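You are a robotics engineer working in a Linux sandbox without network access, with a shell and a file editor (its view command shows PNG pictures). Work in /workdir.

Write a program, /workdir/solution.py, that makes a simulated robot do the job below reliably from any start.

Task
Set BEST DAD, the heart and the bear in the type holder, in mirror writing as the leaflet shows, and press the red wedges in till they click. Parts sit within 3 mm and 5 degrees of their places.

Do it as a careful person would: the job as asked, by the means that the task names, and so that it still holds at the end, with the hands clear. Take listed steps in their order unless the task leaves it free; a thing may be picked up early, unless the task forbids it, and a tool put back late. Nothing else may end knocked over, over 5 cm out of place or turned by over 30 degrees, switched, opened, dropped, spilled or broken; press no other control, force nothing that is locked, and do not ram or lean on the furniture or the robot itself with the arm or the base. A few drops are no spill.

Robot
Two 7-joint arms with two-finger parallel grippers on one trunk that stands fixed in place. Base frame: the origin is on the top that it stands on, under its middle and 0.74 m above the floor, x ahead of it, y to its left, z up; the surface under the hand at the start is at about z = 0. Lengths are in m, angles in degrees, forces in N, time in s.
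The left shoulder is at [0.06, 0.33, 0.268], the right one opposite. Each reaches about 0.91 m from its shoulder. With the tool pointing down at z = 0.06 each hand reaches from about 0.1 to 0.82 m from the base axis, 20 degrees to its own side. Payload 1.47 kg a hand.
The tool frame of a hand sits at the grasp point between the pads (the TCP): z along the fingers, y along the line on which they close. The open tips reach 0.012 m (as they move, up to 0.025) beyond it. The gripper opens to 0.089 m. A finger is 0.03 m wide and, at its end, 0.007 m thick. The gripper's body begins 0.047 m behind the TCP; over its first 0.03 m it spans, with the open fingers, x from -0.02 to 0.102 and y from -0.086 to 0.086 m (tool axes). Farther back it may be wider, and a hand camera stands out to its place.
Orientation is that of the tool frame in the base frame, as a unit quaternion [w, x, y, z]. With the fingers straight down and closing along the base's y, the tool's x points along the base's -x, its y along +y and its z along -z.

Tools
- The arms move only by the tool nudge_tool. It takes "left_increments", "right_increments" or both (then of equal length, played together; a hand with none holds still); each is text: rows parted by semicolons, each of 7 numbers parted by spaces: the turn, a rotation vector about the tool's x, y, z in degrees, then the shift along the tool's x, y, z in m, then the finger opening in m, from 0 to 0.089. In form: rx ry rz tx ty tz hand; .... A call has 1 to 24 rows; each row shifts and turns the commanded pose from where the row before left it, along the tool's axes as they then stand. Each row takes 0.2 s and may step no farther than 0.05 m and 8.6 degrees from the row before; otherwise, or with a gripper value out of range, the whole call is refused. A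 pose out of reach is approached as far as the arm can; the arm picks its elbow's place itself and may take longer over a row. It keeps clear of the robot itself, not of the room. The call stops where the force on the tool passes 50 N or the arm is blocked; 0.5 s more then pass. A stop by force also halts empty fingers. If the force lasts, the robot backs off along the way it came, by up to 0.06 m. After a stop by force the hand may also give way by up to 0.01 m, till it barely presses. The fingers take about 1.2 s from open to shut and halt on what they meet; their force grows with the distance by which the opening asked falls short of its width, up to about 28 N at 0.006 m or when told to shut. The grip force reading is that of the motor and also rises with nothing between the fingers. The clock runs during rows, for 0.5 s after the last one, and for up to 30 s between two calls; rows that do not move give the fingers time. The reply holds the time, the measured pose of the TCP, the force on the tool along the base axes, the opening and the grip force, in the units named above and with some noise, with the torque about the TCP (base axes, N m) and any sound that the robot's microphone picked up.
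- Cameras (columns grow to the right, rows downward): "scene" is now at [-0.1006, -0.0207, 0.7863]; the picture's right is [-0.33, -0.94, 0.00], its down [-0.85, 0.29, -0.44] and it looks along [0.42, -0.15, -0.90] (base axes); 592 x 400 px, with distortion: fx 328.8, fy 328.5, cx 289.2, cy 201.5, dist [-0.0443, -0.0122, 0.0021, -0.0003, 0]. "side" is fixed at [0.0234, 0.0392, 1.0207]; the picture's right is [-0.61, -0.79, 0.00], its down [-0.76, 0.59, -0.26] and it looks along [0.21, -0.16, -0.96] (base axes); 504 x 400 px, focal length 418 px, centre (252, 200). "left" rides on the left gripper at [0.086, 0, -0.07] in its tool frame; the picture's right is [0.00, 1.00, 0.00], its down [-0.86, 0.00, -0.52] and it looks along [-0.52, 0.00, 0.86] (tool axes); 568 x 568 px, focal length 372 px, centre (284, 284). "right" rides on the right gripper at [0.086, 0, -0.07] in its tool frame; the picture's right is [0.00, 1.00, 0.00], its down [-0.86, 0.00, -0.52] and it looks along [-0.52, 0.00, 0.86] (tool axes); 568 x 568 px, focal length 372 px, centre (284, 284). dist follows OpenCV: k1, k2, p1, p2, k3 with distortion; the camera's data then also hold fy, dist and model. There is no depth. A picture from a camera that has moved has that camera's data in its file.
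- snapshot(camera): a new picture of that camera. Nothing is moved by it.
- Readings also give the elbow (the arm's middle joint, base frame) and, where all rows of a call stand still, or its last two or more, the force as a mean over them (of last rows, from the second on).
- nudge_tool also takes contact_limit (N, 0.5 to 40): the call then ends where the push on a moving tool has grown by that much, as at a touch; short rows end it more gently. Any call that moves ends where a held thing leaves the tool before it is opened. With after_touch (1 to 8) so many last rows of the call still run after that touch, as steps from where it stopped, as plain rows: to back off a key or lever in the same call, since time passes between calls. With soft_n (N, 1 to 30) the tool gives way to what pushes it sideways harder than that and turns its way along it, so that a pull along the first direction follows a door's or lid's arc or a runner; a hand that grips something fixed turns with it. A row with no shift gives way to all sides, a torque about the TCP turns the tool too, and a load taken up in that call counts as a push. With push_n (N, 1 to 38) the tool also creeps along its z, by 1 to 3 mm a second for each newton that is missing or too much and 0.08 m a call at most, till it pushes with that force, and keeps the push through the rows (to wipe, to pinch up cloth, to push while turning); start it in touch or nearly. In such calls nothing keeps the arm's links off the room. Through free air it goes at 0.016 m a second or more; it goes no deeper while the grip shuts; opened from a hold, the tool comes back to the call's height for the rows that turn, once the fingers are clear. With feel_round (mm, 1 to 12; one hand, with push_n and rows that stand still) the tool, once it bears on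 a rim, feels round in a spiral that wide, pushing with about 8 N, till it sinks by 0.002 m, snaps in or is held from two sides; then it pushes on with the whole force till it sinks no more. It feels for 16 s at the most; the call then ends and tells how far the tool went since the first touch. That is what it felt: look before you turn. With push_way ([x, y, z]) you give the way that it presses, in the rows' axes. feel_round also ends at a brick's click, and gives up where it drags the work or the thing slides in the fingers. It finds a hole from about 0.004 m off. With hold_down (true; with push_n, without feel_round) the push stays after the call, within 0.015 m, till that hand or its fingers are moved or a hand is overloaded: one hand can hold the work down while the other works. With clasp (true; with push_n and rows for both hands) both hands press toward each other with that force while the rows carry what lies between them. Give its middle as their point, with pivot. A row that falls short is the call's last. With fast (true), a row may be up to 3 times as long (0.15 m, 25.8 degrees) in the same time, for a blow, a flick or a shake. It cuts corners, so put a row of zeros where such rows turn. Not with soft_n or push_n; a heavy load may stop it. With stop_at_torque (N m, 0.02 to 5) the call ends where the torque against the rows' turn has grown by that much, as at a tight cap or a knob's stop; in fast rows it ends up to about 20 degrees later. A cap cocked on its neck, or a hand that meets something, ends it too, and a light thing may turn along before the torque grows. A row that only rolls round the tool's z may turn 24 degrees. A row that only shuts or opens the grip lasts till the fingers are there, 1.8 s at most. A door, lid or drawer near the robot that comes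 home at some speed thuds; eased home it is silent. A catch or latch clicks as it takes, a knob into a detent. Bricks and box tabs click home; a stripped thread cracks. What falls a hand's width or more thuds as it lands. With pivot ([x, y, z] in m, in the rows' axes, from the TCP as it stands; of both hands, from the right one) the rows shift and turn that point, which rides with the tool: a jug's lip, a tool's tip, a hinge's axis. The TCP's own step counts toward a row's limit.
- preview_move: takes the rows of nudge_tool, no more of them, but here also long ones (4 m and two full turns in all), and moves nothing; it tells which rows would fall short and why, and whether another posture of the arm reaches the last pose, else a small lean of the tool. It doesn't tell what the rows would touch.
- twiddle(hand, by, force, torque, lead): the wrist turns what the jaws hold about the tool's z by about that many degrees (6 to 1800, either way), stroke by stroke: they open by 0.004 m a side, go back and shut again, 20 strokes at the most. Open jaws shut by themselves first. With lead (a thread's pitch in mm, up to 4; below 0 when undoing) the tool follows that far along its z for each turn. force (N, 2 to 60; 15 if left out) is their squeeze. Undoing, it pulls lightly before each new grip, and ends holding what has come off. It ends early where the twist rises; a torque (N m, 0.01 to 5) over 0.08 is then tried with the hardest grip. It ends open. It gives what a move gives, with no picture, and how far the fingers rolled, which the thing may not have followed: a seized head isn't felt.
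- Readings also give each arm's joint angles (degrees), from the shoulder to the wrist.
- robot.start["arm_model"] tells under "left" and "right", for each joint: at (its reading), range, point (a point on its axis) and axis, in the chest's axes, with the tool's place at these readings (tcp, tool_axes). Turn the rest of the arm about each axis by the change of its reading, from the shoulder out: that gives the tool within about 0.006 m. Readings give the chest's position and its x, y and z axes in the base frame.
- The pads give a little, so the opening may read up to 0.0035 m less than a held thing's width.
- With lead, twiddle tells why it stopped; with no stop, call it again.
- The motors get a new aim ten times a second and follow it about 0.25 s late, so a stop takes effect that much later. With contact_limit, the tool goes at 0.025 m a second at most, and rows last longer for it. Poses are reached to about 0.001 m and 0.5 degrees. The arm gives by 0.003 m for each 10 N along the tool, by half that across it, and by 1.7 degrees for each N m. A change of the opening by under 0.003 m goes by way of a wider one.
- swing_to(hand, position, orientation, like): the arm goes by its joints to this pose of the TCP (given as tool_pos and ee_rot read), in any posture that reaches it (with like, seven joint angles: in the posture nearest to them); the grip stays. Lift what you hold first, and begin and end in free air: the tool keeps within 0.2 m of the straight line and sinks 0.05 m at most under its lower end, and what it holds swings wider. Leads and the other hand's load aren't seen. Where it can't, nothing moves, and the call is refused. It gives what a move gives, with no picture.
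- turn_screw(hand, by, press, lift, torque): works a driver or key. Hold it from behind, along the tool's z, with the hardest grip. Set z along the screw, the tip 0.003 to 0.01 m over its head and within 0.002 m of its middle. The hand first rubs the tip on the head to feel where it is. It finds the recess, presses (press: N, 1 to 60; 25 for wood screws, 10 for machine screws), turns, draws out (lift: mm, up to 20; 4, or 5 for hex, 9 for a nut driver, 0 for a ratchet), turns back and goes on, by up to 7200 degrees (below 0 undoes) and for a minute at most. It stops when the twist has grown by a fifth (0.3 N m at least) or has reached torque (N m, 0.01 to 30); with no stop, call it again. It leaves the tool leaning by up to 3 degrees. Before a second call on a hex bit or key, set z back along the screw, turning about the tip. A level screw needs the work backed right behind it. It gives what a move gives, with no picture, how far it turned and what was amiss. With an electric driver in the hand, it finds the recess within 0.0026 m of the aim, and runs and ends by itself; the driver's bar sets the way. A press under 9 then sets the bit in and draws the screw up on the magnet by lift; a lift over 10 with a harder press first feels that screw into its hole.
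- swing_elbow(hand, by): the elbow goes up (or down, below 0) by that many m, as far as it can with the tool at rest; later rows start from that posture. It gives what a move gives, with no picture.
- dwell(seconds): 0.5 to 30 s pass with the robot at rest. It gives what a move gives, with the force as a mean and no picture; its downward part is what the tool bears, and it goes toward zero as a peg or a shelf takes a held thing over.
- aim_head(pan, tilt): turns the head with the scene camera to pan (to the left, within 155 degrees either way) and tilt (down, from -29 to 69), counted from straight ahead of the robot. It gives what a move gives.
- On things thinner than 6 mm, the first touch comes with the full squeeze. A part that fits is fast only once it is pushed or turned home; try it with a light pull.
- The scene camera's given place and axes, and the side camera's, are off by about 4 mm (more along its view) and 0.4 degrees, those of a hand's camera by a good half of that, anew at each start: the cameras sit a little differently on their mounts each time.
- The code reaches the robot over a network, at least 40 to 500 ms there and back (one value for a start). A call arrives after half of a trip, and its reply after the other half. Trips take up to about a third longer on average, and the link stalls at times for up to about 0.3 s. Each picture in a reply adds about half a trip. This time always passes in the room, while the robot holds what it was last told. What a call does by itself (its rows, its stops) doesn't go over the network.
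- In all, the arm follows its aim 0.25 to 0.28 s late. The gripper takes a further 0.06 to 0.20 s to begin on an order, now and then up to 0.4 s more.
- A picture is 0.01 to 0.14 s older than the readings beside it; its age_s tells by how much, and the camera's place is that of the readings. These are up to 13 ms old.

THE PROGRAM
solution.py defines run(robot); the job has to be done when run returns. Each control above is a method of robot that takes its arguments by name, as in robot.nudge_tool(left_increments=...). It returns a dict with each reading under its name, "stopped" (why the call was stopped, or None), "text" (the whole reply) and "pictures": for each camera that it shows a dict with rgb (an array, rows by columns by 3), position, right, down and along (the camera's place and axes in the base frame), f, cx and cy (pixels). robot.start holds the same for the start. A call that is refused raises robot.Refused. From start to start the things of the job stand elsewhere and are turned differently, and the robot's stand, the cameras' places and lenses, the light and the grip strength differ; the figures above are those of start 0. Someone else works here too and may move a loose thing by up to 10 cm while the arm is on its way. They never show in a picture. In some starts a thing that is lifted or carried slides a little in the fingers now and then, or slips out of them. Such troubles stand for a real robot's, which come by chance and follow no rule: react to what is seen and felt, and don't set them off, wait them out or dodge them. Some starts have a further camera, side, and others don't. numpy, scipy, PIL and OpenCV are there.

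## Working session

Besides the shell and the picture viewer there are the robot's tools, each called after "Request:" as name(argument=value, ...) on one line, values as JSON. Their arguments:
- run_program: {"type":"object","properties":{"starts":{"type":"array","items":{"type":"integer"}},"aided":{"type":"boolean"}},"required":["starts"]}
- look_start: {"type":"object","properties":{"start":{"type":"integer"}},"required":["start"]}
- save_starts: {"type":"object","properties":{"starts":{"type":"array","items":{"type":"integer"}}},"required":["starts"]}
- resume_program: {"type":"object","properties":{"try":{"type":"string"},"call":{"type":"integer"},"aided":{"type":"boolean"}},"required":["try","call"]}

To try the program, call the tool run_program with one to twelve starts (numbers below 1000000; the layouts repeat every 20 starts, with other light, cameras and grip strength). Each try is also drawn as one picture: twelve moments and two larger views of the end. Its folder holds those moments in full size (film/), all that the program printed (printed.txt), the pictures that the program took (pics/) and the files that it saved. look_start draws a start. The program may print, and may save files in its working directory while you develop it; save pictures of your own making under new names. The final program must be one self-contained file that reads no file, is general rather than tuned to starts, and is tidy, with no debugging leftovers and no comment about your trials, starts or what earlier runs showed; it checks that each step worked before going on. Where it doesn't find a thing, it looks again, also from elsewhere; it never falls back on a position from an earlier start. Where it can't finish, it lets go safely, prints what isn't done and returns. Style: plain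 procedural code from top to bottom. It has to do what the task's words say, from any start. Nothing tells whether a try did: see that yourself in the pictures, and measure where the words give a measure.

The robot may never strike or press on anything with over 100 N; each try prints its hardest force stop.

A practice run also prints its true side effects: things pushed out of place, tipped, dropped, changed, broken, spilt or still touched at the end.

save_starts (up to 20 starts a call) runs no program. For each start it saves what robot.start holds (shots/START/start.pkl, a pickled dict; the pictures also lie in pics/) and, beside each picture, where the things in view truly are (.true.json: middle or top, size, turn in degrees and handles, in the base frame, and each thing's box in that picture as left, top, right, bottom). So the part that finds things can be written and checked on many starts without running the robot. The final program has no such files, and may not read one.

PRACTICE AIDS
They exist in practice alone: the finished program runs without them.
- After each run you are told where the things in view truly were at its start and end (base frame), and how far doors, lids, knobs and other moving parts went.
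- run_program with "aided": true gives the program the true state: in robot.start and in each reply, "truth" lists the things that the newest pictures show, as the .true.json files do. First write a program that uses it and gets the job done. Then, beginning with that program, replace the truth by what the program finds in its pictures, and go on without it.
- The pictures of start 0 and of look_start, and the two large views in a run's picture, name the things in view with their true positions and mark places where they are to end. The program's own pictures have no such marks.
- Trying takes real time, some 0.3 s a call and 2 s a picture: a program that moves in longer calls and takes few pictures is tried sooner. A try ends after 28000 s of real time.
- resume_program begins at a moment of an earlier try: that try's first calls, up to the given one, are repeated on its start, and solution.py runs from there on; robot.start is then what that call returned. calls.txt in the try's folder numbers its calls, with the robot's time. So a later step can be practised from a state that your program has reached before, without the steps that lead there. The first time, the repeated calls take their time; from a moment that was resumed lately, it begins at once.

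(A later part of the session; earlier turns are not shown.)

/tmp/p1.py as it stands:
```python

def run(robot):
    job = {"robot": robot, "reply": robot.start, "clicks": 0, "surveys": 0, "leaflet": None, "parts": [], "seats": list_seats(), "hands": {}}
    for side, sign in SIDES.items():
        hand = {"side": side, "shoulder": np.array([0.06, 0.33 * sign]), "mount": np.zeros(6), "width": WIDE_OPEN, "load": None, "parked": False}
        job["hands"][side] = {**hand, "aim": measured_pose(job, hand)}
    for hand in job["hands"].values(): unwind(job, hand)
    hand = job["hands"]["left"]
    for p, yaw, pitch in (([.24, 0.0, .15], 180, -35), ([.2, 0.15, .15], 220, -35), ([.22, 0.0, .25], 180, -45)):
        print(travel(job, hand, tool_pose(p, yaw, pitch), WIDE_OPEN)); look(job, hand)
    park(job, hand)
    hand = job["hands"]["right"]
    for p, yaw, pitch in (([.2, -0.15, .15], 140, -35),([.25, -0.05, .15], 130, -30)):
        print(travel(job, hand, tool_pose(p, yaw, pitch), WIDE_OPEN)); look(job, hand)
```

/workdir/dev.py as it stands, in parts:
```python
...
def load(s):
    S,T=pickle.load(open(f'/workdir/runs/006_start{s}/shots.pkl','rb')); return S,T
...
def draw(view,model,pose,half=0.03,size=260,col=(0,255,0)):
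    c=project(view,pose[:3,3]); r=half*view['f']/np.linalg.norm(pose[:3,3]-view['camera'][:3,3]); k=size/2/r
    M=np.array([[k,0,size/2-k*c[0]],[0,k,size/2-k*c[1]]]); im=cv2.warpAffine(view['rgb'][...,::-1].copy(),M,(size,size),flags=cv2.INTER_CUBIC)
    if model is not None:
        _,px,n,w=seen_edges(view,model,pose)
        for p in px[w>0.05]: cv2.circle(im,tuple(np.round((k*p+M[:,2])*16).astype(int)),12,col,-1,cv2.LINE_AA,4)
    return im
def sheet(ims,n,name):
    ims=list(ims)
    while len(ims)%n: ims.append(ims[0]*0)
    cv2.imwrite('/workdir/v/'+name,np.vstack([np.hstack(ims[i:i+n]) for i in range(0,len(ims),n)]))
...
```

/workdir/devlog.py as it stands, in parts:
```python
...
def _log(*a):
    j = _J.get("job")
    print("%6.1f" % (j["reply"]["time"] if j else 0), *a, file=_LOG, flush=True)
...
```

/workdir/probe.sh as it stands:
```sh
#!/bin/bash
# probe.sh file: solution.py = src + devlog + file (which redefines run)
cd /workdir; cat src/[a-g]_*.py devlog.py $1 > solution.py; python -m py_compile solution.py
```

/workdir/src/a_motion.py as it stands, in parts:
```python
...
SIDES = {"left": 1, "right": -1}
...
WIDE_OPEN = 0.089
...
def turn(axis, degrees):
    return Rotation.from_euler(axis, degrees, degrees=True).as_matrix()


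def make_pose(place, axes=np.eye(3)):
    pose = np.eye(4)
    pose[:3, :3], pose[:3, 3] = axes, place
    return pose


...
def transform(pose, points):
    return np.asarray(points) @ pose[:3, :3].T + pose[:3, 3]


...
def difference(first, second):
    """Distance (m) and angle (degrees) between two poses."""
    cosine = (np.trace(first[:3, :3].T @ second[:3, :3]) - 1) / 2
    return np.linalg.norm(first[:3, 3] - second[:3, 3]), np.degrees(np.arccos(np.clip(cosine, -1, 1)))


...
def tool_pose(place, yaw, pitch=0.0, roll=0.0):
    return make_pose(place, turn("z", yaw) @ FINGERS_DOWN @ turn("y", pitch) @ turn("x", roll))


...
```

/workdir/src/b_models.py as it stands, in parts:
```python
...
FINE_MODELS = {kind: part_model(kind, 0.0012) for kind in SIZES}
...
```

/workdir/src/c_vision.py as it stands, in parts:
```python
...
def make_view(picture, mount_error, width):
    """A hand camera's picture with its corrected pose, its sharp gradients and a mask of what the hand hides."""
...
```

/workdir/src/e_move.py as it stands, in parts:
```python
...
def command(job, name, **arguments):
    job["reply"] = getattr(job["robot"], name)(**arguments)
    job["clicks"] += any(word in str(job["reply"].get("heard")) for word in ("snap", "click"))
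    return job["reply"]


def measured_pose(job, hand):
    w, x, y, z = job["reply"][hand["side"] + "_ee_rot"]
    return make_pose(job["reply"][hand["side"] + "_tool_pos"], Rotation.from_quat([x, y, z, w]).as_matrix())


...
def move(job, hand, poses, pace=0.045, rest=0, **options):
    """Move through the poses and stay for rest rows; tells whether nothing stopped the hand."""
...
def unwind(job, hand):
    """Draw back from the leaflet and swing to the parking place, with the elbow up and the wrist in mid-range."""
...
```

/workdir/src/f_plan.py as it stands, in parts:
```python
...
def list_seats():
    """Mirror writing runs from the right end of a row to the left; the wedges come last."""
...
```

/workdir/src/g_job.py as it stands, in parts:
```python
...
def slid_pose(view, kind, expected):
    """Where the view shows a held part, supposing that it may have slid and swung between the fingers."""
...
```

Request:
run_program(starts=[40,42,48,52])

```text
start 40: the program ran to its end; ended at 355 s after 190 calls; force stops 0; side effects: none; picture: runs/011_start40/film.png
truly, at the start (base frame, m): wood type letter middle [0.141, -0.23, 0.011], turned -78.0 degrees; wood type letter middle [0.454, 0.156, 0.011], turned 106.0 degrees; wood type letter middle [0.216, -0.026, 0.02], turned -123.0 degrees; wood type letter middle [0.293, 0.18, 0.011], turned 40.0 degrees; wood type letter middle [0.338, 0.206, 0.011], turned -138.0 degrees; wood type letter middle [0.213, 0.18, 0.011], turned -81.0 degrees; wood type letter middle [0.408, -0.065, 0.02], turned -11.0 degrees; heart block middle [0.158, -0.165, 0.011], turned -90.0 degrees; bear block middle [0.303, -0.434, 0.011], turned -158.0 degrees; locking wedge middle [0.157, -0.072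, 0.01], turned 144.0 degrees; locking wedge middle [0.39, -0.341, 0.019], turned -136.0 degrees; locking wedge middle [0.222, -0.071, 0.019], turned 101.0 degrees; type leaflet middle [0.595, -0.167, 0.133], turned -92.0 degrees; type holder middle [0.32, -0.1, 0.017], turned -90.0 degrees; setting board middle [0.32, -0.1, 0.008], turned -90.0 degrees; blue t-shirt middle [0.417, -0.629, 0.032], its own corners (two of the hem, then the upper outer ends) [[0.496, -0.625, 0.001], [0.424, -0.633, 0.001], [0.368, -0.531, 0.001], [0.472, -0.706, 0.001]], the middle of its top edge [0.333, -0.607, 0.005], 21% lying open
truly, at the end (base frame, m): wood type letter middle [0.141, -0.23, 0.011], turned -78.0 degrees; wood type letter middle [0.454, 0.156, 0.011], turned 106.0 degrees; wood type letter middle [0.216, -0.026, 0.02], turned -123.0 degrees; wood type letter middle [0.293, 0.18, 0.011], turned 40.0 degrees; wood type letter middle [0.338, 0.206, 0.011], turned -138.0 degrees; wood type letter middle [0.213, 0.18, 0.011], turned -81.0 degrees; wood type letter middle [0.408, -0.065, 0.02], turned -11.0 degrees; heart block middle [0.121, -0.145, 0.011], turned -89.0 degrees; bear block middle [0.303, -0.434, 0.011], turned -158.0 degrees; locking wedge middle [0.157, -0.072, 0.01], turned 144.0 degrees; locking wedge middle [0.39, -0.341, 0.019], turned -136.0 degrees; locking wedge middle [0.222, -0.071, 0.019], turned 101.0 degrees; guest towel middle [0.447, 0.449, 0.023], its own corners [[0.572, 0.478, 0.001], [0.459, 0.49, 0.004], [0.301, 0.506, 0.003], [0.434, 0.406, 0.017]], 18% lying open; blue t-shirt middle [0.417, -0.629, 0.032], its own corners (two of the hem, then the upper outer ends) [[0.496, -0.625, 0.001], [0.424, -0.633, 0.001], [0.368, -0.531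, 0.001], [0.472, -0.706, 0.001]], the middle of its top edge [0.333, -0.607, 0.005], 21% lying open; type leaflet middle [0.595, -0.167, 0.133], turned -92.0 degrees; type holder middle [0.32, -0.1, 0.017], turned -90.0 degrees
truly, parts that move: light switch rocker turns from -7 (shut) to 7 (open) degrees: 7 at the start, 7 to 7 on the way, 7 at the end
Stopped: the B couldn't be set
Not done: B not set, E not set, S not set, T not set, D not set, A not set, D not set, heart not set, bear not set, wedge not set, wedge not set, wedge not set

start 42: the program ran to its end; ended at 905 s after 804 calls; force stops 0; side effects: none; picture: runs/011_start42/film.png
truly, at the start (base frame, m): wood type letter middle [0.424, 0.017, 0.02], turned -70.0 degrees; wood type letter middle [0.35, 0.089, 0.02], turned 50.0 degrees; wood type letter middle [0.405, -0.111, 0.02], turned 14.0 degrees; wood type letter middle [0.223, 0.164, 0.009], turned -46.0 degrees; wood type letter middle [0.216, -0.043, 0.02], turned 149.0 degrees; wood type letter middle [0.178, -0.255, 0.011], turned -64.0 degrees; wood type letter middle [0.154, -0.134, 0.011], turned 42.0 degrees; heart block middle [0.245, -0.374, 0.011], turned 141.0 degrees; bear block middle [0.378, -0.281, 0.02], turned -133.0 degrees; locking wedge middle [0.178, 0.054, 0.01], turned 157.0 degrees; locking wedge middle [0.377, -0.371, 0.01], turned -104.0 degrees; locking wedge middle [0.22, 0.019, 0.019], turned 115.0 degrees; type holder middle [0.32, -0.1, 0.017], turned -90.0 degrees; setting board middle [0.32, -0.1, 0.008], turned -90.0 degrees; type leaflet middle [0.584, -0.048, 0.133], turned -85.0 degrees
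truly, at the end (base frame, m): wood type letter middle [0.341, -0.176, 0.025], turned -90.0 degrees; wood type letter middle [0.341, -0.159, 0.025], turned -90.0 degrees; wood type letter middle [0.341, -0.144, 0.025], turned -90.0 degrees; wood type letter middle [0.341, -0.128, 0.025], turned -90.0 degrees; wood type letter middle [0.299, -0.176, 0.025], turned -90.0 degrees; wood type letter middle [0.178, -0.255, 0.011], turned -64.0 degrees; wood type letter middle [0.154, -0.134, 0.011], turned 42.0 degrees; heart block middle [0.297, 0.077, 0.02], turned 50.0 degrees; bear block middle [0.378, -0.281, 0.02], turned -133.0 degrees; locking wedge middle [0.178, 0.054, 0.01], turned 157.0 degrees; locking wedge middle [0.377, -0.371, 0.01], turned -104.0 degrees; locking wedge middle [0.22, 0.019, 0.019], turned 115.0 degrees; guest towel middle [0.447, 0.449, 0.023], its own corners [[0.572, 0.478, 0.001], [0.459, 0.49, 0.004], [0.301, 0.506, 0.003], [0.434, 0.406, 0.017]], 18% lying open; blue t-shirt middle [0.417, -0.629, 0.032], its own corners (two of the hem, then the upper outer ends) [[0.496, -0.625, 0.001], [0.424, -0.633, 0.001], [0.368, -0.531, 0.001], [0.472, -0.706, 0.001]], the middle of its top edge [0.333, -0.607, 0.005], 21% lying open; type holder middle [0.32, -0.1, 0.017], turned -90.0 degrees; light switch rocker middle [0.734, 0.35, 0.453], turned to 7.0 degrees (shut -7.0, open 7.0)
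truly, parts that move: light switch rocker turns from -7 (shut) to 7 (open) degrees: 7 at the start, 7 to 7 on the way, 7 at the end
Stopped: the A couldn't be set
Not done: A not set, D not set, heart not set, bear not set, wedge not set, wedge not set, wedge not set

start 48: the program ran to its end; ended at 1162 s after 794 calls; force stops 0; side effects: none; picture: runs/011_start48/film.png
truly, at the start (base frame, m): wood type letter middle [0.4, 0.244, 0.011], turned 96.0 degrees; wood type letter middle [0.328, 0.271, 0.02], turned -159.0 degrees; wood type letter middle [0.399, 0.163, 0.008], turned -174.0 degrees; wood type letter middle [0.32, -0.091, 0.02], turned -171.0 degrees; wood type letter middle [0.232, 0.323, 0.02], turned -124.0 degrees; wood type letter middle [0.119, 0.179, 0.011], turned 124.0 degrees; wood type letter middle [0.364, 0.011, 0.02], turned 88.0 degrees; heart block middle [0.11, 0.027, 0.011], turned -25.0 degrees; bear block middle [0.172, 0.079, 0.02], turned -134.0 degrees; locking wedge middle [0.222, 0.272, 0.019], turned -92.0 degrees; locking wedge middle [0.177, 0.201, 0.019], turned -59.0 degrees; locking wedge middle [0.19, 0.153, 0.019], turned 41.0 degrees; type leaflet middle [0.525, 0.027, 0.133], turned -89.0 degrees; guest towel middle [0.397, 0.649, 0.023], its own corners [[0.522, 0.678, 0.001], [0.409, 0.69, 0.004], [0.251, 0.706, 0.003], [0.384, 0.606, 0.017]], 18% lying open; type holder middle [0.27, 0.1, 0.017], turned -90.0 degrees; setting board middle [0.27, 0.1, 0.008], turned -90.0 degrees
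truly, at the end (base frame, m): wood type letter middle [0.291, 0.024, 0.025], turned -90.0 degrees; wood type letter middle [0.291, 0.041, 0.025], turned -90.0 degrees; wood type letter middle [0.29, 0.056, 0.025], turned -90.0 degrees; wood type letter middle [0.291, 0.073, 0.025], turned -91.0 degrees; wood type letter middle [0.248, 0.025, 0.025], turned -90.0 degrees; wood type letter middle [0.119, 0.179, 0.011], turned 124.0 degrees; wood type letter middle [0.364, 0.011, 0.02], turned 88.0 degrees; heart block middle [0.11, 0.027, 0.011], turned -25.0 degrees; bear block middle [0.172, 0.079, 0.02], turned -134.0 degrees; locking wedge middle [0.222, 0.272, 0.019], turned -92.0 degrees; locking wedge middle [0.267, -0.077, 0.019], turned -59.0 degrees; locking wedge middle [0.072, 0.122, 0.01], turned 40.0 degrees; blue t-shirt middle [0.367, -0.429, 0.032], its own corners (two of the hem, then the upper outer ends) [[0.446, -0.425, 0.001], [0.374, -0.433, 0.001], [0.318, -0.331, 0.001], [0.422, -0.506, 0.001]], the middle of its top edge [0.283, -0.407, 0.005], 21% lying open; guest towel middle [0.397, 0.649, 0.023], its own corners [[0.522, 0.678, 0.001], [0.409, 0.69, 0.004], [0.251, 0.706, 0.003], [0.384, 0.606, 0.017]], 18% lying open; type holder middle [0.27, 0.1, 0.017], turned -90.0 degrees
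Stopped: it found no way there; nothing moved
Not done: A not set, D not set, heart not set, bear not set, wedge not set, wedge not set, wedge not set

start 52: the program ran to its end; ended at 1290 s after 1084 calls; force stops 0; side effects: none; picture: runs/011_start52/film.png
truly, at the start (base frame, m): wood type letter middle [0.058, -0.057, 0.011], turned -47.0 degrees; wood type letter middle [0.14, 0.11, 0.02], turned -148.0 degrees; wood type letter middle [0.289, -0.269, 0.02], turned 31.0 degrees; wood type letter middle [0.294, -0.139, 0.02], turned 174.0 degrees; wood type letter middle [0.081, -0.156, 0.011], turned -108.0 degrees; wood type letter middle [0.128, -0.076, 0.02], turned 78.0 degrees; wood type letter middle [0.419, -0.328, 0.011], turned 123.0 degrees; heart block middle [0.317, -0.211, 0.02], turned -119.0 degrees; bear block middle [0.308, -0.028, 0.02], turned -112.0 degrees; locking wedge middle [0.06, 0.099, 0.01], turned 23.0 degrees; locking wedge middle [0.19, -0.284, 0.019], turned 9.0 degrees; locking wedge middle [0.195, 0.174, 0.019], turned -25.0 degrees; type leaflet middle [0.472, -0.049, 0.133], turned -91.0 degrees; blue t-shirt middle [0.317, -0.579, 0.032], its own corners (two of the hem, then the upper outer ends) [[0.396, -0.574, 0.001], [0.324, -0.583, 0.001], [0.268, -0.481, 0.001], [0.372, -0.656, 0.001]], the middle of its top edge [0.233, -0.557, 0.005], 21% lying open; type holder middle [0.22, -0.05, 0.017], turned -90.0 degrees; setting board middle [0.22, -0.05, 0.008], turned -90.0 degrees
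truly, at the end (base frame, m): wood type letter middle [0.241, -0.126, 0.025], turned -90.0 degrees; wood type letter middle [0.241, -0.109, 0.025], turned -90.0 degrees; wood type letter middle [0.242, -0.093, 0.025], turned -90.0 degrees; wood type letter middle [0.241, -0.077, 0.025], turned -90.0 degrees; wood type letter middle [0.2, -0.085, 0.025], turned -90.0 degrees; wood type letter middle [0.2, -0.106, 0.025], turned -90.0 degrees; wood type letter middle [0.199, -0.126, 0.025], turned -90.0 degrees; heart block middle [0.199, -0.066, 0.025], turned -90.0 degrees; bear block middle [0.22, -0.005, 0.025], turned -90.0 degrees; locking wedge middle [0.241, -0.058, 0.024], turned 90.0 degrees; locking wedge middle [0.22, 0.025, 0.024], turned -90.0 degrees; locking wedge middle [0.199, -0.046, 0.024], turned -90.0 degrees; guest towel middle [0.347, 0.499, 0.023], its own corners [[0.472, 0.528, 0.001], [0.359, 0.541, 0.004], [0.201, 0.556, 0.003], [0.334, 0.457, 0.017]], 18% lying open; blue t-shirt middle [0.317, -0.579, 0.032], its own corners (two of the hem, then the upper outer ends) [[0.396, -0.574, 0.001], [0.324, -0.583, 0.001], [0.268, -0.481, 0.001], [0.372, -0.656, 0.001]], the middle of its top edge [0.233, -0.557, 0.005], 21% lying open; light switch rocker middle [0.633, 0.4, 0.453], turned to 7.0 degrees (shut -7.0, open 7.0)
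truly, parts that move: light switch rocker turns from -7 (shut) to 7 (open) degrees: 7 at the start, 7 to 7 on the way, 7 at the end
All parts are set and the three wedges have clicked.
```

```bash
cd /workdir; cat > lg.sh <<'E'
#!/bin/bash
# lg.sh run [from to]: compact log
awk -v a=${2:-0} -v b=${3:-99999} '$1>=a && $1<=b' runs/$1/log.txt | grep -v "guard free\|  found\|seat .* filled True" | sed 's/^ *//; s/   */ /g; s/\[ */[/g; s/ *\]/]/g; s/0\.\([0-9][0-9][0-9]\)[0-9]/.\1/g; s/; another posture of the arm reaches the last pose)/ AP/; s/the arm would meet/meets/; s/stopped stopped in row.*as was asked.*| w/guard w/' | cut -c1-190 | uniq -f1 -c | sed 's/^ *1 //; s/^ *\([0-9]*\) /\1x /'
E
chmod +x lg.sh; grep found runs/011_start40/log.txt | head -13 | cut -c1-100; ./lg.sh 011_start40 | head -40
```

```text
  75.8   found bear +z0 (0.3038 -0.4347 0.0113) yaw -157.9 sc 213 sh 0.63 lead 89
  75.8   found D +z0 (0.3382 0.2057 0.0111) yaw -138.1 sc 212 sh 0.74 lead 41
  75.8   found A +z0 (0.2132 0.1800 0.0108) yaw -80.9 sc 188 sh 0.70 lead 108
  75.8   found D +z0 (0.4084 -0.0650 0.0202) yaw -10.6 sc 178 sh 0.63 lead 75
  75.8   found B +z0 (0.1407 -0.2307 0.0113) yaw -78.2 sc 168 sh 0.61 lead 47
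  75.8   found T +z0 (0.2928 0.1799 0.0109) yaw 40.8 sc 157 sh 0.70 lead 38
  75.8   found S +z7 (0.2178 -0.0272 0.0226) yaw -121.0 sc 141 sh 0.67 lead 29
  75.8   found wedge +z0 (0.1561 -0.0715 0.0095) yaw 144.7 sc 131 sh 0.52 lead 60
  75.8   found wedge +z0 (0.3892 -0.3412 0.0187) yaw 41.1 sc 129 sh 0.52 lead 70
  75.8   found wedge +z0 (0.2171 -0.0738 0.0102) yaw 100.6 sc 119 sh 0.50 lead 56
  75.8   found heart +z0 (0.1575 -0.1653 0.0107) yaw -89.6 sc 111 sh 0.53 lead 30
  75.8   found wedge +z0 (0.1570 -0.0705 0.0096) yaw 144.1 sc 104 sh 0.47 lead 44
  75.8   found wedge +z0 (0.3884 -0.3392 0.0199) yaw 43.4 sc 96 sh 0.46 lead 26
2x 0.0 # unwind
33.7 furnishings True 6 share 0.80 board [.319 -.099] -89.9 holder [0.32 -0.1] -89.8 leaflet [0.506 -0.164] -90.0
42.3 posture right [-4.8, -67.2, 66.5, 161.4, 55.5, 55.9, 15.0] [-.195, -.259, .399]
50.2 calibrated right 4 [0.3 0.4 1.3 1.1 0.4 -0.8] share 0.82 [.320 -.100]
75.8 calibrated left 4 [-2.8 0.2 -0.2 -1.1 4. 9.8] share 0.84 [.319 -0.1]
75.8 furnishings True 6 share 0.77 board [.320 -.100] -89.9 holder [.320 -.100] -89.8 leaflet [0.506 -0.166] -90.0
75.8 advance B left B +z0 (.140 -.230 .011) yaw -78.2 sc 168 sh 0.61 lead 47
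75.8 advance -> None
75.8 advance B right B +z0 (.140 -.230 .011) yaw -78.2 sc 168 sh 0.61 lead 47
113.9 advance -> None
113.9 # make_room
121.1 read pic 15 1 heart +z0 (.158 -.164 .010) yaw -89.8 sc 71 sh 0.73 lead 23
132.3 pick True (.158 -.164 .038 | 90 -0 0) open 0.034 w .021 in hand [0. -0. 27.6]
139.8 guard STOP off [0.2 -0.9 5.6] F [0.4, 0.2, 0.8] w .021 
142.8 put_down (.120 -.144 .038 | 90 0 -0) heart +z0 (.120 -.145 .010) yaw -89.8 sc 0 sh 0.00 lead 0
142.8 advance B left B +z0 (.140 -.230 .011) yaw -78.2 sc 168 sh 0.61 lead 47
142.8 advance -> None
142.8 advance B right B +z0 (.140 -.230 .011) yaw -78.2 sc 168 sh 0.61 lead 47
147.8 # unwind
152.5 advance -> None
152.5 # make_room
152.5 # look_again
173.2 advance B left B +z0 (.141 -.230 .011) yaw -78.7 sc 191 sh 0.65 lead 62
193.8 advance -> None
193.8 advance B right B +z0 (.141 -.230 .011) yaw -78.7 sc 191 sh 0.65 lead 62
193.8 advance -> None
193.8 # make_room
193.8 # look_again
214.5 advance B left B +z0 (.141 -.230 .010) yaw -77.7 sc 101 sh 0.71 lead 21
233.9 advance -> None
233.9 advance B right B +z0 (.141 -.230 .010) yaw -77.7 sc 101 sh 0.71 lead 21
233.9 advance -> None
233.9 # make_room
233.9 # look_again
254.5 advance B left B +z0 (.141 -.230 .011) yaw -78.0 sc 173 sh 0.62 lead 46
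272.3 advance -> None
272.3 advance B right B +z0 (.141 -.230 .011) yaw -78.0 sc 173 sh 0.62 lead 46
272.3 advance -> None
272.3 # make_room
272.3 # look_again
```

```bash
cd /workdir && ./lg.sh 011_start42 | grep -v "posture" | head -120 | cut -c1-170; tail -1 runs/011_start42/log.txt
```

```text
2x 0.0 # unwind
33.4 furnishings True 6 share 0.68 board [.322 -.097] -90.0 holder [.323 -0.098] -90.2 leaflet [.491 -.053] -85.0
50.8 calibrated right 4 [-2.4 1.9 1.2 -0.2 -2.1 -0.7] share 0.82 [.319 -.100]
77.4 calibrated left 4 [0.9 0.8 -6.5 0.3 -0.8 3.9] share 0.79 [0.32 -.100]
77.4 furnishings True 6 share 0.77 board [.319 -.100] -90.2 holder [.319 -.100] -90.2 leaflet [.487 -.055] -85.0
77.4 advance B left B +z0 (.424 .016 .019) yaw -69.5 sc 157 sh 0.62 lead 29
110.5 read pic 15 1 B +z0 (.423 .017 .019) yaw -69.5 sc 64 sh 0.57 lead 16
118.0 settle True [1. 0.3] -> 0.3 calls 2
126.8 pick True (.423 .017 .047 | -70 -0 -0) open 0.034 w .021 in hand [0. 0. 27.6]
130.3 hold False pic 16 [-2.3 0.1 2.5][-0.2 -0.5 0.2] free [-2.3 0.1 2.5][-0.2 -0.5 0.2] holder [0. 0.] -90.21 sh [0.46 0.54 0.61]
130.3 lowered False height 35.6
130.3 # empty_hand
138.7 settle True [2.2 0.2] -> 1.0 calls 2
143.5 guard STOP off [0.4 -0.1 8.3] F [0.5, 0.2, 0.9] w .021 
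146.7 put_down (.274 .073 .045 | -90 0 -0) B +z0 (.274 .075 .022) yaw -90.1 sc 0 sh 0.00 lead 0
146.7 advance B left B +z0 (.274 .075 .022) yaw -90.1 sc 0 sh 0.00 lead 0
149.0 read pic 17 1 B +z0 (.274 .073 .019) yaw -90.6 sc 80 sh 0.66 lead 17
161.4 pick True (.274 .073 .047 | -91 -0 -0) open 0.034 w .021 in hand [0. 0. 27.6]
164.6 hold False pic 18 [-2.6 0.1 3.][-0.1 -1.5 0.1] free [-2.6 0.1 3.][-0.1 -1.5 0.1] holder [0. 0.] -90.21 sh [0.54 0.53 0.6]
164.6 lowered False height 35.5
164.6 # empty_hand
171.1 settle True [2.4 0.3] -> 0.4 calls 1
175.9 guard STOP off [-1.2 -0. 8.7] F [0.4, 0.0, 0.0] w .021 
178.8 put_down (.274 .073 .044 | -90 0 -0) B +z1 (.272 .076 .022) yaw -90.2 sc 0 sh 0.00 lead 0
178.8 advance B left B +z1 (.272 .076 .022) yaw -90.2 sc 0 sh 0.00 lead 0
181.1 read pic 19 1 B +z0 (.272 .073 .019) yaw -90.5 sc 80 sh 0.66 lead 16
191.7 pick True (.272 .073 .047 | -90 -0 -0) open 0.034 w 0.022 in hand [0. -0. 27.6]
194.9 hold True pic 20 [-0. 0. 0.][0. 0. -0.1] free [-2.1 0.1 2.5][0. -0.3 -0.1] holder [0.2 -0.1] -90.23 sh [0.57 0.63 0.81]
202.3 settle True [1.2 0.2] -> 0.8 calls 3
210.2 settle True [1.8 0.2] -> 1.2 calls 3
213.4 guard STOP off [0.6 0.2 3.3] F [0.2, -0.6, 0.4] w 0.022 
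213.4 lowered True height 0.3
219.7 no travel left (.341 -.177 .072 | -90 -0 0) (.340 -.197 .101 | -90 15 -0)
224.7 sits B True pic 21 [0.3 -0. 0.][-0. 0. -0.5] 0.58
224.7 advance E left E +z0 (.350 .089 .019) yaw 50.1 sc 159 sh 0.59 lead 15
228.9 read pic 22 1 E +z0 (.349 .088 .019) yaw 50.2 sc 83 sh 0.68 lead 31
239.9 pick True (.343 .081 .047 | -130 -0 -0) open 0.034 w 0.022 in hand [9.5 -0. 27.6]
246.7 hold True pic 23 [0. -0.1 -0.][-0. -0. -0.] free [-0.7 -0.1 -1.1][-0. -0.8 0.] holder [-0.5 0.4] -90.21 sh [0.56 0.58 0.74]
258.5 settle True [1. 0.2] -> 0.9 calls 3
261.9 guard STOP off [0.1 -1.1 3.4] F [0.1, 0.0, 1.0] w 0.022 
261.9 lowered True height 0.4
270.7 sits E True pic 24 [0.5 -0.4 -0.][-0. -0. -0.3] 0.62
270.7 advance S right S +z0 (.405 -.111 .019) yaw 14.5 sc 174 sh 0.66 lead 48
276.0 # unwind
286.7 read pic 25 1 S +z0 (.405 -.111 .020) yaw 14.0 sc 84 sh 0.72 lead 20
295.4 settle True [3.3 0.6] -> 0.5 calls 3
304.1 pick True (.395 -.113 .047 | -166 0 -0) open 0.034 w 0.022 in hand [10. 0. 27.6]
308.9 hold True pic 26 [-0.2 -0.4 0.][-0. -0. -0.2] free [1.1 -0.4 1.9][-0.1 0.5 -0.1] holder [-0.6 0.3] -90.35 sh [0.67 0.7 0.8]
316.5 settle True [0.6 0.3] -> 0.3 calls 3
324.5 settle True [0.6 0.3] -> 1.1 calls 3
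327.5 guard STOP off [0.8 -0.6 3.6] F [-0.9, 0.0, 1.1] w 0.022 
327.5 lowered True height 0.6
336.2 sits S True pic 27 [0.5 -0.1 -0.][-0. -0. -0.4] 0.68
336.2 advance T right A -z0 (.245 -.373 .012) yaw -39.2 sc 80 sh 0.61 lead 2
340.0 read pic 28 1 heart -y0 (.245 -.374 .011) yaw 140.8 sc 74 sh 0.70 lead 11
344.6 read pic 29 2 heart -y0 (.245 -.373 .010) yaw 140.2 sc 132 sh 0.66 lead 22
354.6 settle True [1.1 0.1] -> 0.7 calls 2
364.3 pick True (.234 -.387 .031 | 50 -30 0) open 0.032 w .020 in hand [-4.8 -0. 27.5]
380.1 settle True [2.5 0.2] -> 0.8 calls 1
385.2 guard STOP off [1.2 0.4 6.4] F [0.2, -1.0, 1.6] w .020 
388.3 put_down (.312 .062 .037 | -40 60 0) heart +z0 (.297 .076 .019) yaw 50.3 sc 0 sh 0.00 lead 0
388.3 advance T right E +x0 (.223 .162 .008) yaw -115.7 sc 66 sh 0.55 lead 8
388.3 no travel right (.313 .062 .072 | -40 60 -0) (.226 .179 .071 | -100 -15 -0)
388.3 no travel right (.313 .062 .072 | -40 60 -0) (.234 .175 .071 | -130 -15 -0)
388.3 no travel right (.313 .062 .072 | -40 60 -0) (.239 .168 .071 | -160 -15 -0)
388.3 no travel right (.313 .062 .072 | -40 60 -0) (.206 .165 .071 | -10 -15 -0)
398.4 read pic 30 1 A -z0 (.222 .164 .011) yaw -94.4 sc 51 sh 0.76 lead 1
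398.4 no travel right (.230 .143 .085 | -70 15 -0) (.238 .169 .074 | -160 -15 -0)
398.4 no travel right (.230 .143 .085 | -70 15 -0) (.206 .158 .074 | 20 -15 -0)
398.4 no travel right (.230 .143 .085 | -70 15 -0) (.239 .161 .074 | 170 -15 -0)
398.4 no travel right (.230 .143 .085 | -70 15 -0) (.211 .151 .074 | 50 -15 -0)
398.4 no travel right (.230 .143 .085 | -70 15 -0) (.235 .153 .074 | 140 -15 0)
398.4 no travel right (.230 .143 .085 | -70 15 -0) (.228 .148 .074 | 110 -15 -0)
398.4 no travel right (.230 .143 .085 | -70 15 -0) (.233 .177 .074 | -130 -15 -0)
398.4 no travel right (.230 .143 .085 | -70 15 -0) (.205 .166 .074 | -10 -15 -0)
398.4 no travel right (.230 .143 .085 | -70 15 -0) (.225 .180 .074 | -100 -15 -0)
398.4 no travel right (.230 .143 .085 | -70 15 -0) (.203 .156 .089 | -160 15 -0)
398.4 no travel right (.230 .143 .085 | -70 15 -0) (.241 .171 .089 | 20 15 0)
398.4 no travel right (.230 .143 .085 | -70 15 -0) (.209 .148 .089 | -130 15 -0)
398.4 no travel right (.230 .143 .085 | -70 15 -0) (.242 .160 .089 | -10 15 0)
422.1 read pic 31 2 heart +x0 (.222 .163 .009) yaw -151.3 sc 99 sh 0.76 lead 0
422.1 no travel right (.218 .143 .089 | -100 15 -0) (.238 .169 .072 | -160 -15 -0)
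422.1 no travel right (.218 .143 .089 | -100 15 -0) (.233 .176 .072 | -130 -15 -0)
422.1 no travel right (.218 .143 .089 | -100 15 -0) (.239 .160 .072 | 170 -15 -0)
422.1 no travel right (.218 .143 .089 | -100 15 -0) (.225 .179 .072 | -100 -15 -0)
422.1 no travel right (.218 .143 .089 | -100 15 -0) (.206 .166 .072 | -10 -15 0)
422.1 no travel right (.218 .143 .089 | -100 15 -0) (.207 .157 .072 | 20 -15 -0)
422.1 no travel right (.218 .143 .089 | -100 15 -0) (.235 .152 .072 | 140 -15 -0)
422.1 no travel right (.218 .143 .089 | -100 15 -0) (.203 .156 .086 | -160 15 -0)
422.1 no travel right (.218 .143 .089 | -100 15 -0) (.209 .147 .086 | -130 15 0)
422.1 no travel right (.218 .143 .089 | -100 15 -0) (.202 .166 .086 | 170 15 -0)
422.1 no travel right (.218 .143 .089 | -100 15 -0) (.212 .150 .072 | 50 -15 -0)
442.5 read pic 32 3 heart +x0 (.223 .163 .009) yaw -133.2 sc 146 sh 0.75 lead 13
442.5 advance -> None
442.5 advance T left heart +x0 (.223 .163 .009) yaw -133.2 sc 146 sh 0.75 lead 13
467.4 # unwind
480.9 read pic 33 1 T +x0 (.223 .162 .008) yaw 128.3 sc 65 sh 0.59 lead 18
480.9 unreachable left (.223 .179 .071 | -90 -15 -0) row 1: meets the robot's body; short by 0.001 m and 4.0 degrees AP of 2
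480.9 unreachable left (.223 .179 .071 | -90 -15 -0) row 2: meets the robot's body; short by 0.007 m and 0.0 degrees AP of 3
480.9 unreachable left (.223 .179 .071 | -90 -15 -0) row 2: meets the robot's body; short by 0.0 m and 4.0 degrees AP of 3
480.9 no travel left (.231 .177 .071 | -120 -15 -0) (.223 .179 .071 | -90 -15 -0)
493.3 read pic 34 2 T +x0 (.222 .162 .008) yaw 156.4 sc 103 sh 0.61 lead 17
493.3 unreachable left (.360 .095 .037 | -94 60 -0) row 6: meets the robot's body; short by 0.031 m and 0.0 degrees AP of 8
493.3 unreachable left (.360 .095 .037 | -94 60 -0) row 6: meets the robot's body; short by 0.031 m and 0.0 degrees AP of 9
493.3 unreachable left (.348 .099 .037 | -124 60 -0) row 6: meets the robot's body; short by 0.031 m and 0.0 degrees AP of 8
493.3 unreachable left (.348 .099 .037 | -124 60 -0) row 6: meets the robot's body; short by 0.031 m and 0.0 degrees AP of 9
493.3 unreachable left (.340 .109 .037 | -154 60 -0) row 6: meets the robot's body; short by 0.031 m and 0.0 degrees AP of 8
493.3 unreachable left (.340 .109 .037 | -154 60 -0) row 6: meets the robot's body; short by 0.031 m and 0.0 degrees AP of 9
493.3 unreachable left (.340 .109 .037 | -154 60 -0) row 6: meets the robot's body; short by 0.031 m and 0.0 degrees AP of 10
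493.3 unreachable left (.375 .139 .037 | 56 60 -0) row 6: meets the robot's body; short by 0.031 m and 0.0 degrees AP of 9
493.3 unreachable left (.375 .139 .037 | 56 60 -0) row 6: meets the robot's body; short by 0.031 m and 0.0 degrees AP of 10
493.3 unreachable left (.375 .139 .037 | 56 60 -0) row 6: meets the robot's body; short by 0.031 m and 0.0 degrees AP of 11
493.3 unreachable left (.363 .143 .037 | 86 60 -0) row 6: meets the robot's body; short by 0.031 m and 0.0 degrees AP of 10
2x 493.3 unreachable left (.363 .143 .037 | 86 60 -0) row 6: meets the robot's body; short by 0.031 m and 0.0 degrees AP of 11
493.3 unreachable left (.327 .166 .028 | -124 60 -0) row 6: meets the robot's body; short by 0.031 m and 0.0 degrees AP of 8
493.3 unreachable left (.327 .166 .028 | -124 60 -0) row 6: meets the robot's body; short by 0.031 m and 0.0 degrees AP of 9
493.3 unreachable left (.360 .095 .037 | -94 60 -0) row 6: meets the robot's body; short by 0.031 m and 0.0 degrees AP of 8
493.3 unreachable left (.360 .095 .037 | -94 60 -0) row 6: meets the robot's body; short by 0.031 m and 0.0 degrees AP of 9
493.3 unreachable left (.348 .099 .037 | -124 60 -0) row 6: meets the robot's body; short by 0.031 m and 0.0 degrees AP of 8
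493.3 unreachable left (.348 .099 .037 | -124 60 -0) row 6: meets the robot's body; short by 0.031 m and 0.0 degrees AP of 9
 904.9 end calls 275 previews 298 pics 72 cpu 118 {'find_route': 4, 'fit_pose': 12, 'read_part': 94, 'find_parts': 91, 'advance': 22, 'fill_seat': 82, 'look_again': 60}
```

```bash
cd /workdir && cat >> dev.py <<'E'
def shot(run,i):
    j,side,p,r=pickle.load(open(glob.glob(f'/workdir/runs/*{run}/s{i:03d}.pkl')[-1],'rb')); j['reply']=r
    h=j['hands'][side]; return j,h,make_view(p,h['mount'],r[side+'_width'])
E
cat > /tmp/a3.py <<'E'
exec(open('/workdir/dev.py').read())
ims=[]
for i in (18,23,26):
    j,h,v=shot('011_start42',i); e=v['tool']@h['load']['pose']; m=FINE_MODELS[h['load']['kind']]
    ims+=[draw(v,None,e,0.022,330),draw(v,m,e,0.022,330),draw(v,m,slid_pose(v,h['load']['kind'],e),0.022,330)]
sheet(ims,3,'a.png')
for run in ('011_start42','011_start48'):
  for i in range(7,50):
    j,h,v=shot(run,i); r=j['reply']; s=h['side']; q=np.array(r[s+'_joint angles']); sh=np.array([*h['shoulder'],.268]); e=np.array(r[s+'_elbow'])-sh
    w=transform(v['tool'],[0,0,-.247])-sh; n=np.cross(w,[0,0,1]); n/=np.linalg.norm(n)
    print('%s%d'%(s[0],i),'q7 %.0f q3 %.0f off %.0f'%(q[6],q[2],1000*e@n),end=' | ')
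  print()
E
python /tmp/a3.py
```

```text
r7 q7 -71 q3 59 off -110 | r8 q7 14 q3 67 off -254 | r9 q7 3 q3 86 off -162 | r10 q7 86 q3 74 off -251 | l11 q7 -12 q3 60 off -95 | l12 q7 94 q3 50 off -30 | l13 q7 68 q3 49 off -93 | l14 q7 157 q3 32 off -42 | l15 q7 159 q3 26 off -33 | l16 q7 164 q3 30 off -64 | l17 q7 131 q3 31 off 35 | l18 q7 164 q3 30 off -61 | l19 q7 131 q3 31 off 39 | l20 q7 164 q3 30 off -65 | l21 q7 95 q3 40 off -83 | l22 q7 87 q3 35 off 6 | l23 q7 -8 q3 50 off -108 | l24 q7 -12 q3 58 off -116 | r25 q7 22 q3 54 off 16 | r26 q7 105 q3 64 off -89 | r27 q7 122 q3 79 off -103 | r28 q7 46 q3 3 off -0 | r29 q7 117 q3 -64 off 210 | r30 q7 -4 q3 -101 off 210 | r31 q7 34 q3 -103 off 186 | r32 q7 34 q3 -104 off 188 | l33 q7 52 q3 42 off 116 | l34 q7 -85 q3 -36 off -85 | l35 q7 100 q3 -47 off -37 | l36 q7 36 q3 -55 off 27 | l37 q7 124 q3 -29 off -14 | l38 q7 140 q3 -18 off 31 | l39 q7 148 q3 -19 off 31 | l40 q7 -143 q3 21 off -4 | l41 q7 -26 q3 0 off -0 | l42 q7 -38 q3 6 off -3 | l43 q7 -91 q3 -36 off -160 | l44 q7 -70 q3 -16 off -79 | l45 q7 -53 q3 -0 off -4 | r46 q7 -113 q3 -8 off 30 | r47 q7 -91 q3 12 off -55 | r48 q7 -69 q3 35 off -96 | l49 q7 -93 q3 -39 off -137 | 
r7 q7 -50 q3 108 off -119 | r8 q7 45 q3 89 off -213 | r9 q7 26 q3 111 off -151 | r10 q7 115 q3 93 off -209 | l11 q7 -67 q3 50 off 123 | l12 q7 24 q3 64 off 268 | l13 q7 6 q3 75 off 171 | l14 q7 91 q3 69 off 259 | l15 q7 15 q3 77 off 205 | l16 q7 83 q3 61 off 94 | l17 q7 -83 q3 49 off 34 | l18 q7 -50 q3 36 off 57 | l19 q7 -1 q3 29 off -7 | l20 q7 -44 q3 31 off 8 | l21 q7 10 q3 48 off 63 | l22 q7 -45 q3 67 off 34 | l23 q7 -79 q3 51 off 70 | l24 q7 -159 q3 24 off 48 | l25 q7 -72 q3 40 off 113 | l26 q7 -94 q3 16 off 74 | l27 q7 -115 q3 -4 off -16 | r28 q7 -105 q3 -20 off 82 | r29 q7 -82 q3 0 off 2 | r30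 q7 -62 q3 20 off -50 | r31 q7 46 q3 31 off 64 | r32 q7 -18 q3 52 off 58 | r33 q7 -60 q3 63 off -32 | l34 q7 -64 q3 48 off -5 | l35 q7 15 q3 60 off 86 | l36 q7 95 q3 74 off 101 | l37 q7 77 q3 89 off 156 | l38 q7 61 q3 29 off -28 | l39 q7 22 q3 33 off -51 | l40 q7 81 q3 26 off -14 | l41 q7 -45 q3 15 off 11 | l42 q7 -68 q3 5 off 5 | l43 q7 -109 q3 13 off -13 | l44 q7 -45 q3 7 off 5 | l45 q7 -67 q3 -3 off -10 | l46 q7 62 q3 -51 off -190 | l47 q7 139 q3 -59 off -102 | l48 q7 102 q3 -49 off -77 | r49 q7 120 q3 31 off 58 | 
```

View /workdir/v/a.png

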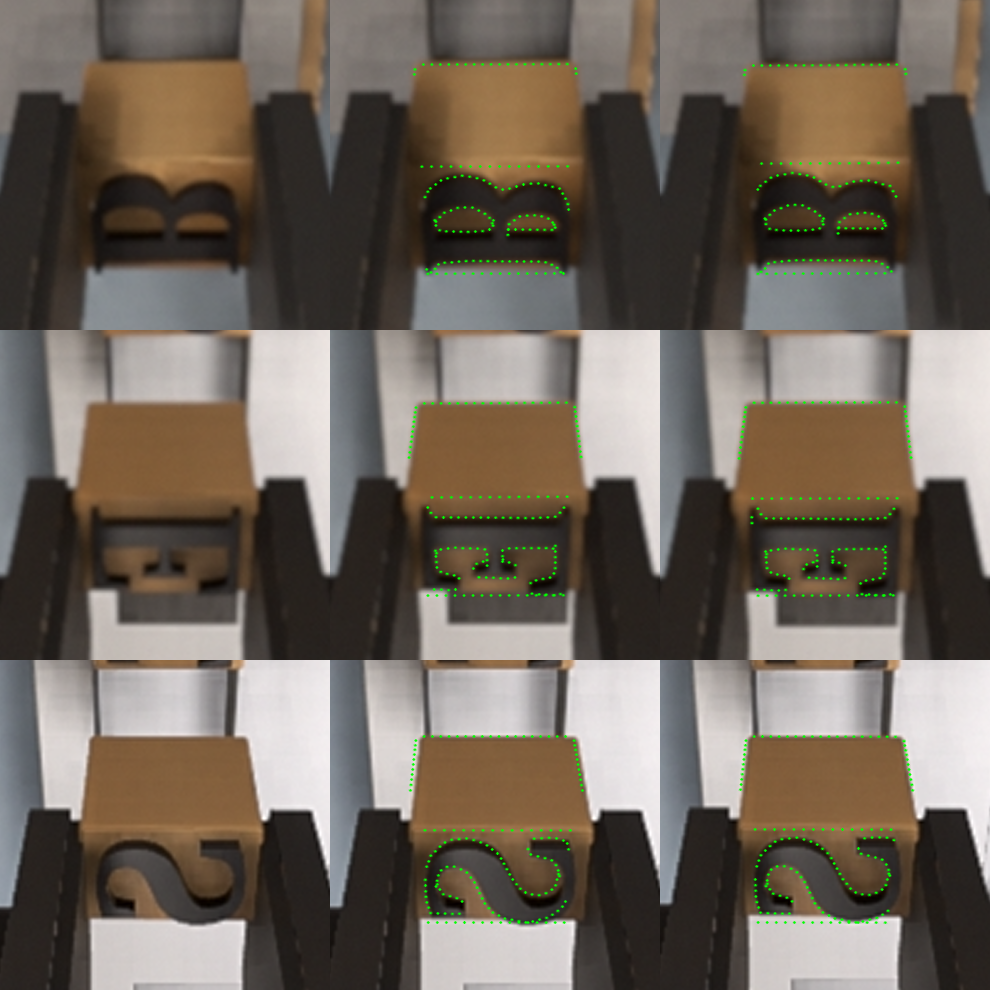

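```bash
cd /workdir && cat > /tmp/head.py <<'E'

def start_job(robot):
    job = {"robot": robot, "reply": robot.start, "clicks": 0, "surveys": 0, "leaflet": None, "parts": [], "seats": list_seats(), "hands": {}}
    for side, sign in SIDES.items():
        hand = {"side": side, "shoulder": np.array([0.06, 0.33 * sign]), "mount": np.zeros(6), "width": WIDE_OPEN, "load": None, "parked": False}
        job["hands"][side] = {**hand, "aim": measured_pose(job, hand)}
    for hand in job["hands"].values(): unwind(job, hand)
    return job
E
cat /tmp/head.py > /tmp/p1.py; cat >> /tmp/p1.py <<'E'
def run(robot):
    job = start_job(robot); hand = job["hands"]["left"]
    def st(tag):
        r = job["reply"]; sh = np.array([*hand["shoulder"], .268]); e = np.array(r["left_elbow"]) - sh
        w = transform(hand["aim"], [0, 0, -.247]) - sh; n = np.cross(w, [0, 0, 1]); n /= np.linalg.norm(n)
        _log(tag, np.round(r["left_joint angles"]).astype(int), "off %.0f ez %.3f" % (1000 * e @ n, r["left_elbow"][2]), "err", np.round(difference(measured_pose(job, hand), hand["aim"]), 4))
    def up(by=0.2):
        command(job, "swing_elbow", hand="left", by=by); st("elbow"); _log(job["reply"]["text"].split("\n")[-3:])
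    def go(p, yaw, pitch=0): move(job, hand, [tool_pose(p, yaw, pitch)], rest=1); st("go %s %d %d" % (p, yaw, pitch))
    def roll(deg):
        n = int(np.ceil(abs(deg) / 23)); command(job, "nudge_tool", left_increments="; ".join([f"0 0 {-deg / n} 0 0 0 0.089"] * n + ["0 0 0 0 0 0 0.089"]))
        hand["aim"] = hand["aim"] @ make_pose([0, 0, 0], turn("z", -deg)); st("roll %d" % deg)
    st("park"); go([.32, .4, .1], 90); go([.32, 0, .1], 90); up(); go([.32, 0, .1], 180); go([.32, 0, .1], 270); up(); go([.32, 0, .1], 180); go([.32, 0, .1], 90); up()
    roll(90); roll(90); up(); roll(-90); roll(-90); roll(-90); up()
    go([.15, -.2, .1], 0); up(); go([.15, -.2, .1], 90); go([.3, .3, .1], 90); up(); go([.3, .3, .1], 200); go([.3, .3, .1], 310); up(); go([.3, .3, .1], 200);  go([.3, .3, .1], 90); up()
    go([.3, .1, .1], 90, 60); up(); go([.3, .1, .1], 180, 60); up(); go([.3, .1, .1], 180, 0); up(0.05)
E
./probe.sh /tmp/p1.py; grep -n "no way\|unwind" runs/011_start48/log.txt | tail -3; ./lg.sh 011_start48 | tail -12
```

```text
333:1046.1 # unwind
354:1093.6 # unwind
378:1148.4 # unwind
1148.4 unreachable right (.152 .164 .146 | -26 15 -0) row 3: meets the other arm; short by 0.035 m and 0.0 degrees; no clear posture reaches the last pose from here; it doe of 4
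1148.4 no travel right (.071 .122 .072 | -50 0 -0) (.152 .164 .146 | -26 15 -0)
1148.4 unreachable right (.104 .147 .146 | -116 15 -0) row 3: meets the other arm; short by 0.007 m and 0.0 degrees; no clear posture reaches the last pose from here; it doe of 4
1148.4 unreachable right (.104 .147 .146 | -116 15 -0) row 3: meets the other arm; short by 0.012 m and 0.0 degrees; no clear posture reaches the last pose from here; it doe of 4
1148.4 unreachable right (.104 .147 .146 | -116 15 -0) row 3: meets the other arm; short by 0.01 m and 0.0 degrees; no clear posture reaches the last pose from here; it does of 4
1148.4 no travel right (.071 .122 .072 | -50 0 -0) (.104 .147 .146 | -116 15 -0)
1148.4 advance -> None
1148.4 advance A left A +z0 (.119 .180 .010) yaw 124.2 sc 87 sh 0.63 lead 42
1148.4 no travel right (.071 .122 .072 | -50 0 -0) (.330 -.450 .290 | -90 0 -0)
1148.4 # unwind
1153.0 ! nudge_tool right heard None | stopped | w .027 F [-0.3, 0.8, 0.4] time: 1153.0 / left_tool_pos: [.329, .450, .290] / left_ee_rot: [0.0, 0.708, -0.706, -0.001] / left_force: [-0.6, -
1161.8 end calls 438 previews 224 pics 71 cpu 91 {'find_route': 4, 'travel': 5, 'fit_pose': 10, 'read_part': 67, 'find_parts': 51, 'plan_shift': 3, 'advance': 27, 'fill_seat': 34, 'look_agai
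```

Request:
run_program(starts=[34])

```text
start 34: the program ran to its end; ended at 94 s after 39 calls; force stops 0; side effects: none; picture: runs/012_start34/film.png
truly, at the start (base frame, m): wood type letter middle [0.326, -0.181, 0.02], turned -104.0 degrees; wood type letter middle [0.383, 0.291, 0.011], turned 137.0 degrees; wood type letter middle [0.159, -0.016, 0.011], turned -73.0 degrees; wood type letter middle [0.147, 0.193, 0.011], turned 174.0 degrees; wood type letter middle [0.435, 0.291, 0.011], turned 134.0 degrees; wood type letter middle [0.251, 0.012, 0.02], turned -166.0 degrees; wood type letter middle [0.437, -0.305, 0.011], turned -176.0 degrees; heart block middle [0.158, 0.026, 0.011], turned 15.0 degrees; bear block middle [0.414, 0.011, 0.02], turned 116.0 degrees; locking wedge middle [0.186, 0.271, 0.01], turned -180.0 degrees; locking wedge middle [0.41, -0.22, 0.019], turned -156.0 degrees; locking wedge middle [0.306, 0.226, 0.019], turned 52.0 degrees; type holder middle [0.32, 0.0, 0.017], turned -90.0 degrees; setting board middle [0.32, 0.0, 0.008], turned -90.0 degrees; type leaflet middle [0.596, -0.018, 0.133], turned -93.0 degrees
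truly, at the end (base frame, m): wood type letter middle [0.326, -0.181, 0.02], turned -104.0 degrees; wood type letter middle [0.383, 0.291, 0.011], turned 137.0 degrees; wood type letter middle [0.159, -0.016, 0.011], turned -73.0 degrees; wood type letter middle [0.147, 0.193, 0.011], turned 174.0 degrees; wood type letter middle [0.435, 0.291, 0.011], turned 134.0 degrees; wood type letter middle [0.251, 0.012, 0.02], turned -166.0 degrees; wood type letter middle [0.437, -0.305, 0.011], turned -176.0 degrees; heart block middle [0.158, 0.026, 0.011], turned 15.0 degrees; bear block middle [0.414, 0.011, 0.02], turned 116.0 degrees; locking wedge middle [0.186, 0.271, 0.01], turned -180.0 degrees; locking wedge middle [0.41, -0.22, 0.019], turned -156.0 degrees; locking wedge middle [0.306, 0.226, 0.019], turned 52.0 degrees; type holder middle [0.32, 0.0, 0.017], turned -90.0 degrees; setting board middle [0.32, 0.0, 0.008], turned -90.0 degrees; blue t-shirt middle [0.417, -0.529, 0.032], its own corners (two of the hem, then the upper outer ends) [[0.496, -0.525, 0.001], [0.424, -0.533, 0.001], [0.368, -0.431, 0.001], [0.472, -0.606, 0.001]], the middle of its top edge [0.333, -0.507, 0.005], 21% lying open; type leaflet middle [0.596, -0.018, 0.133], turned -93.0 degrees
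```

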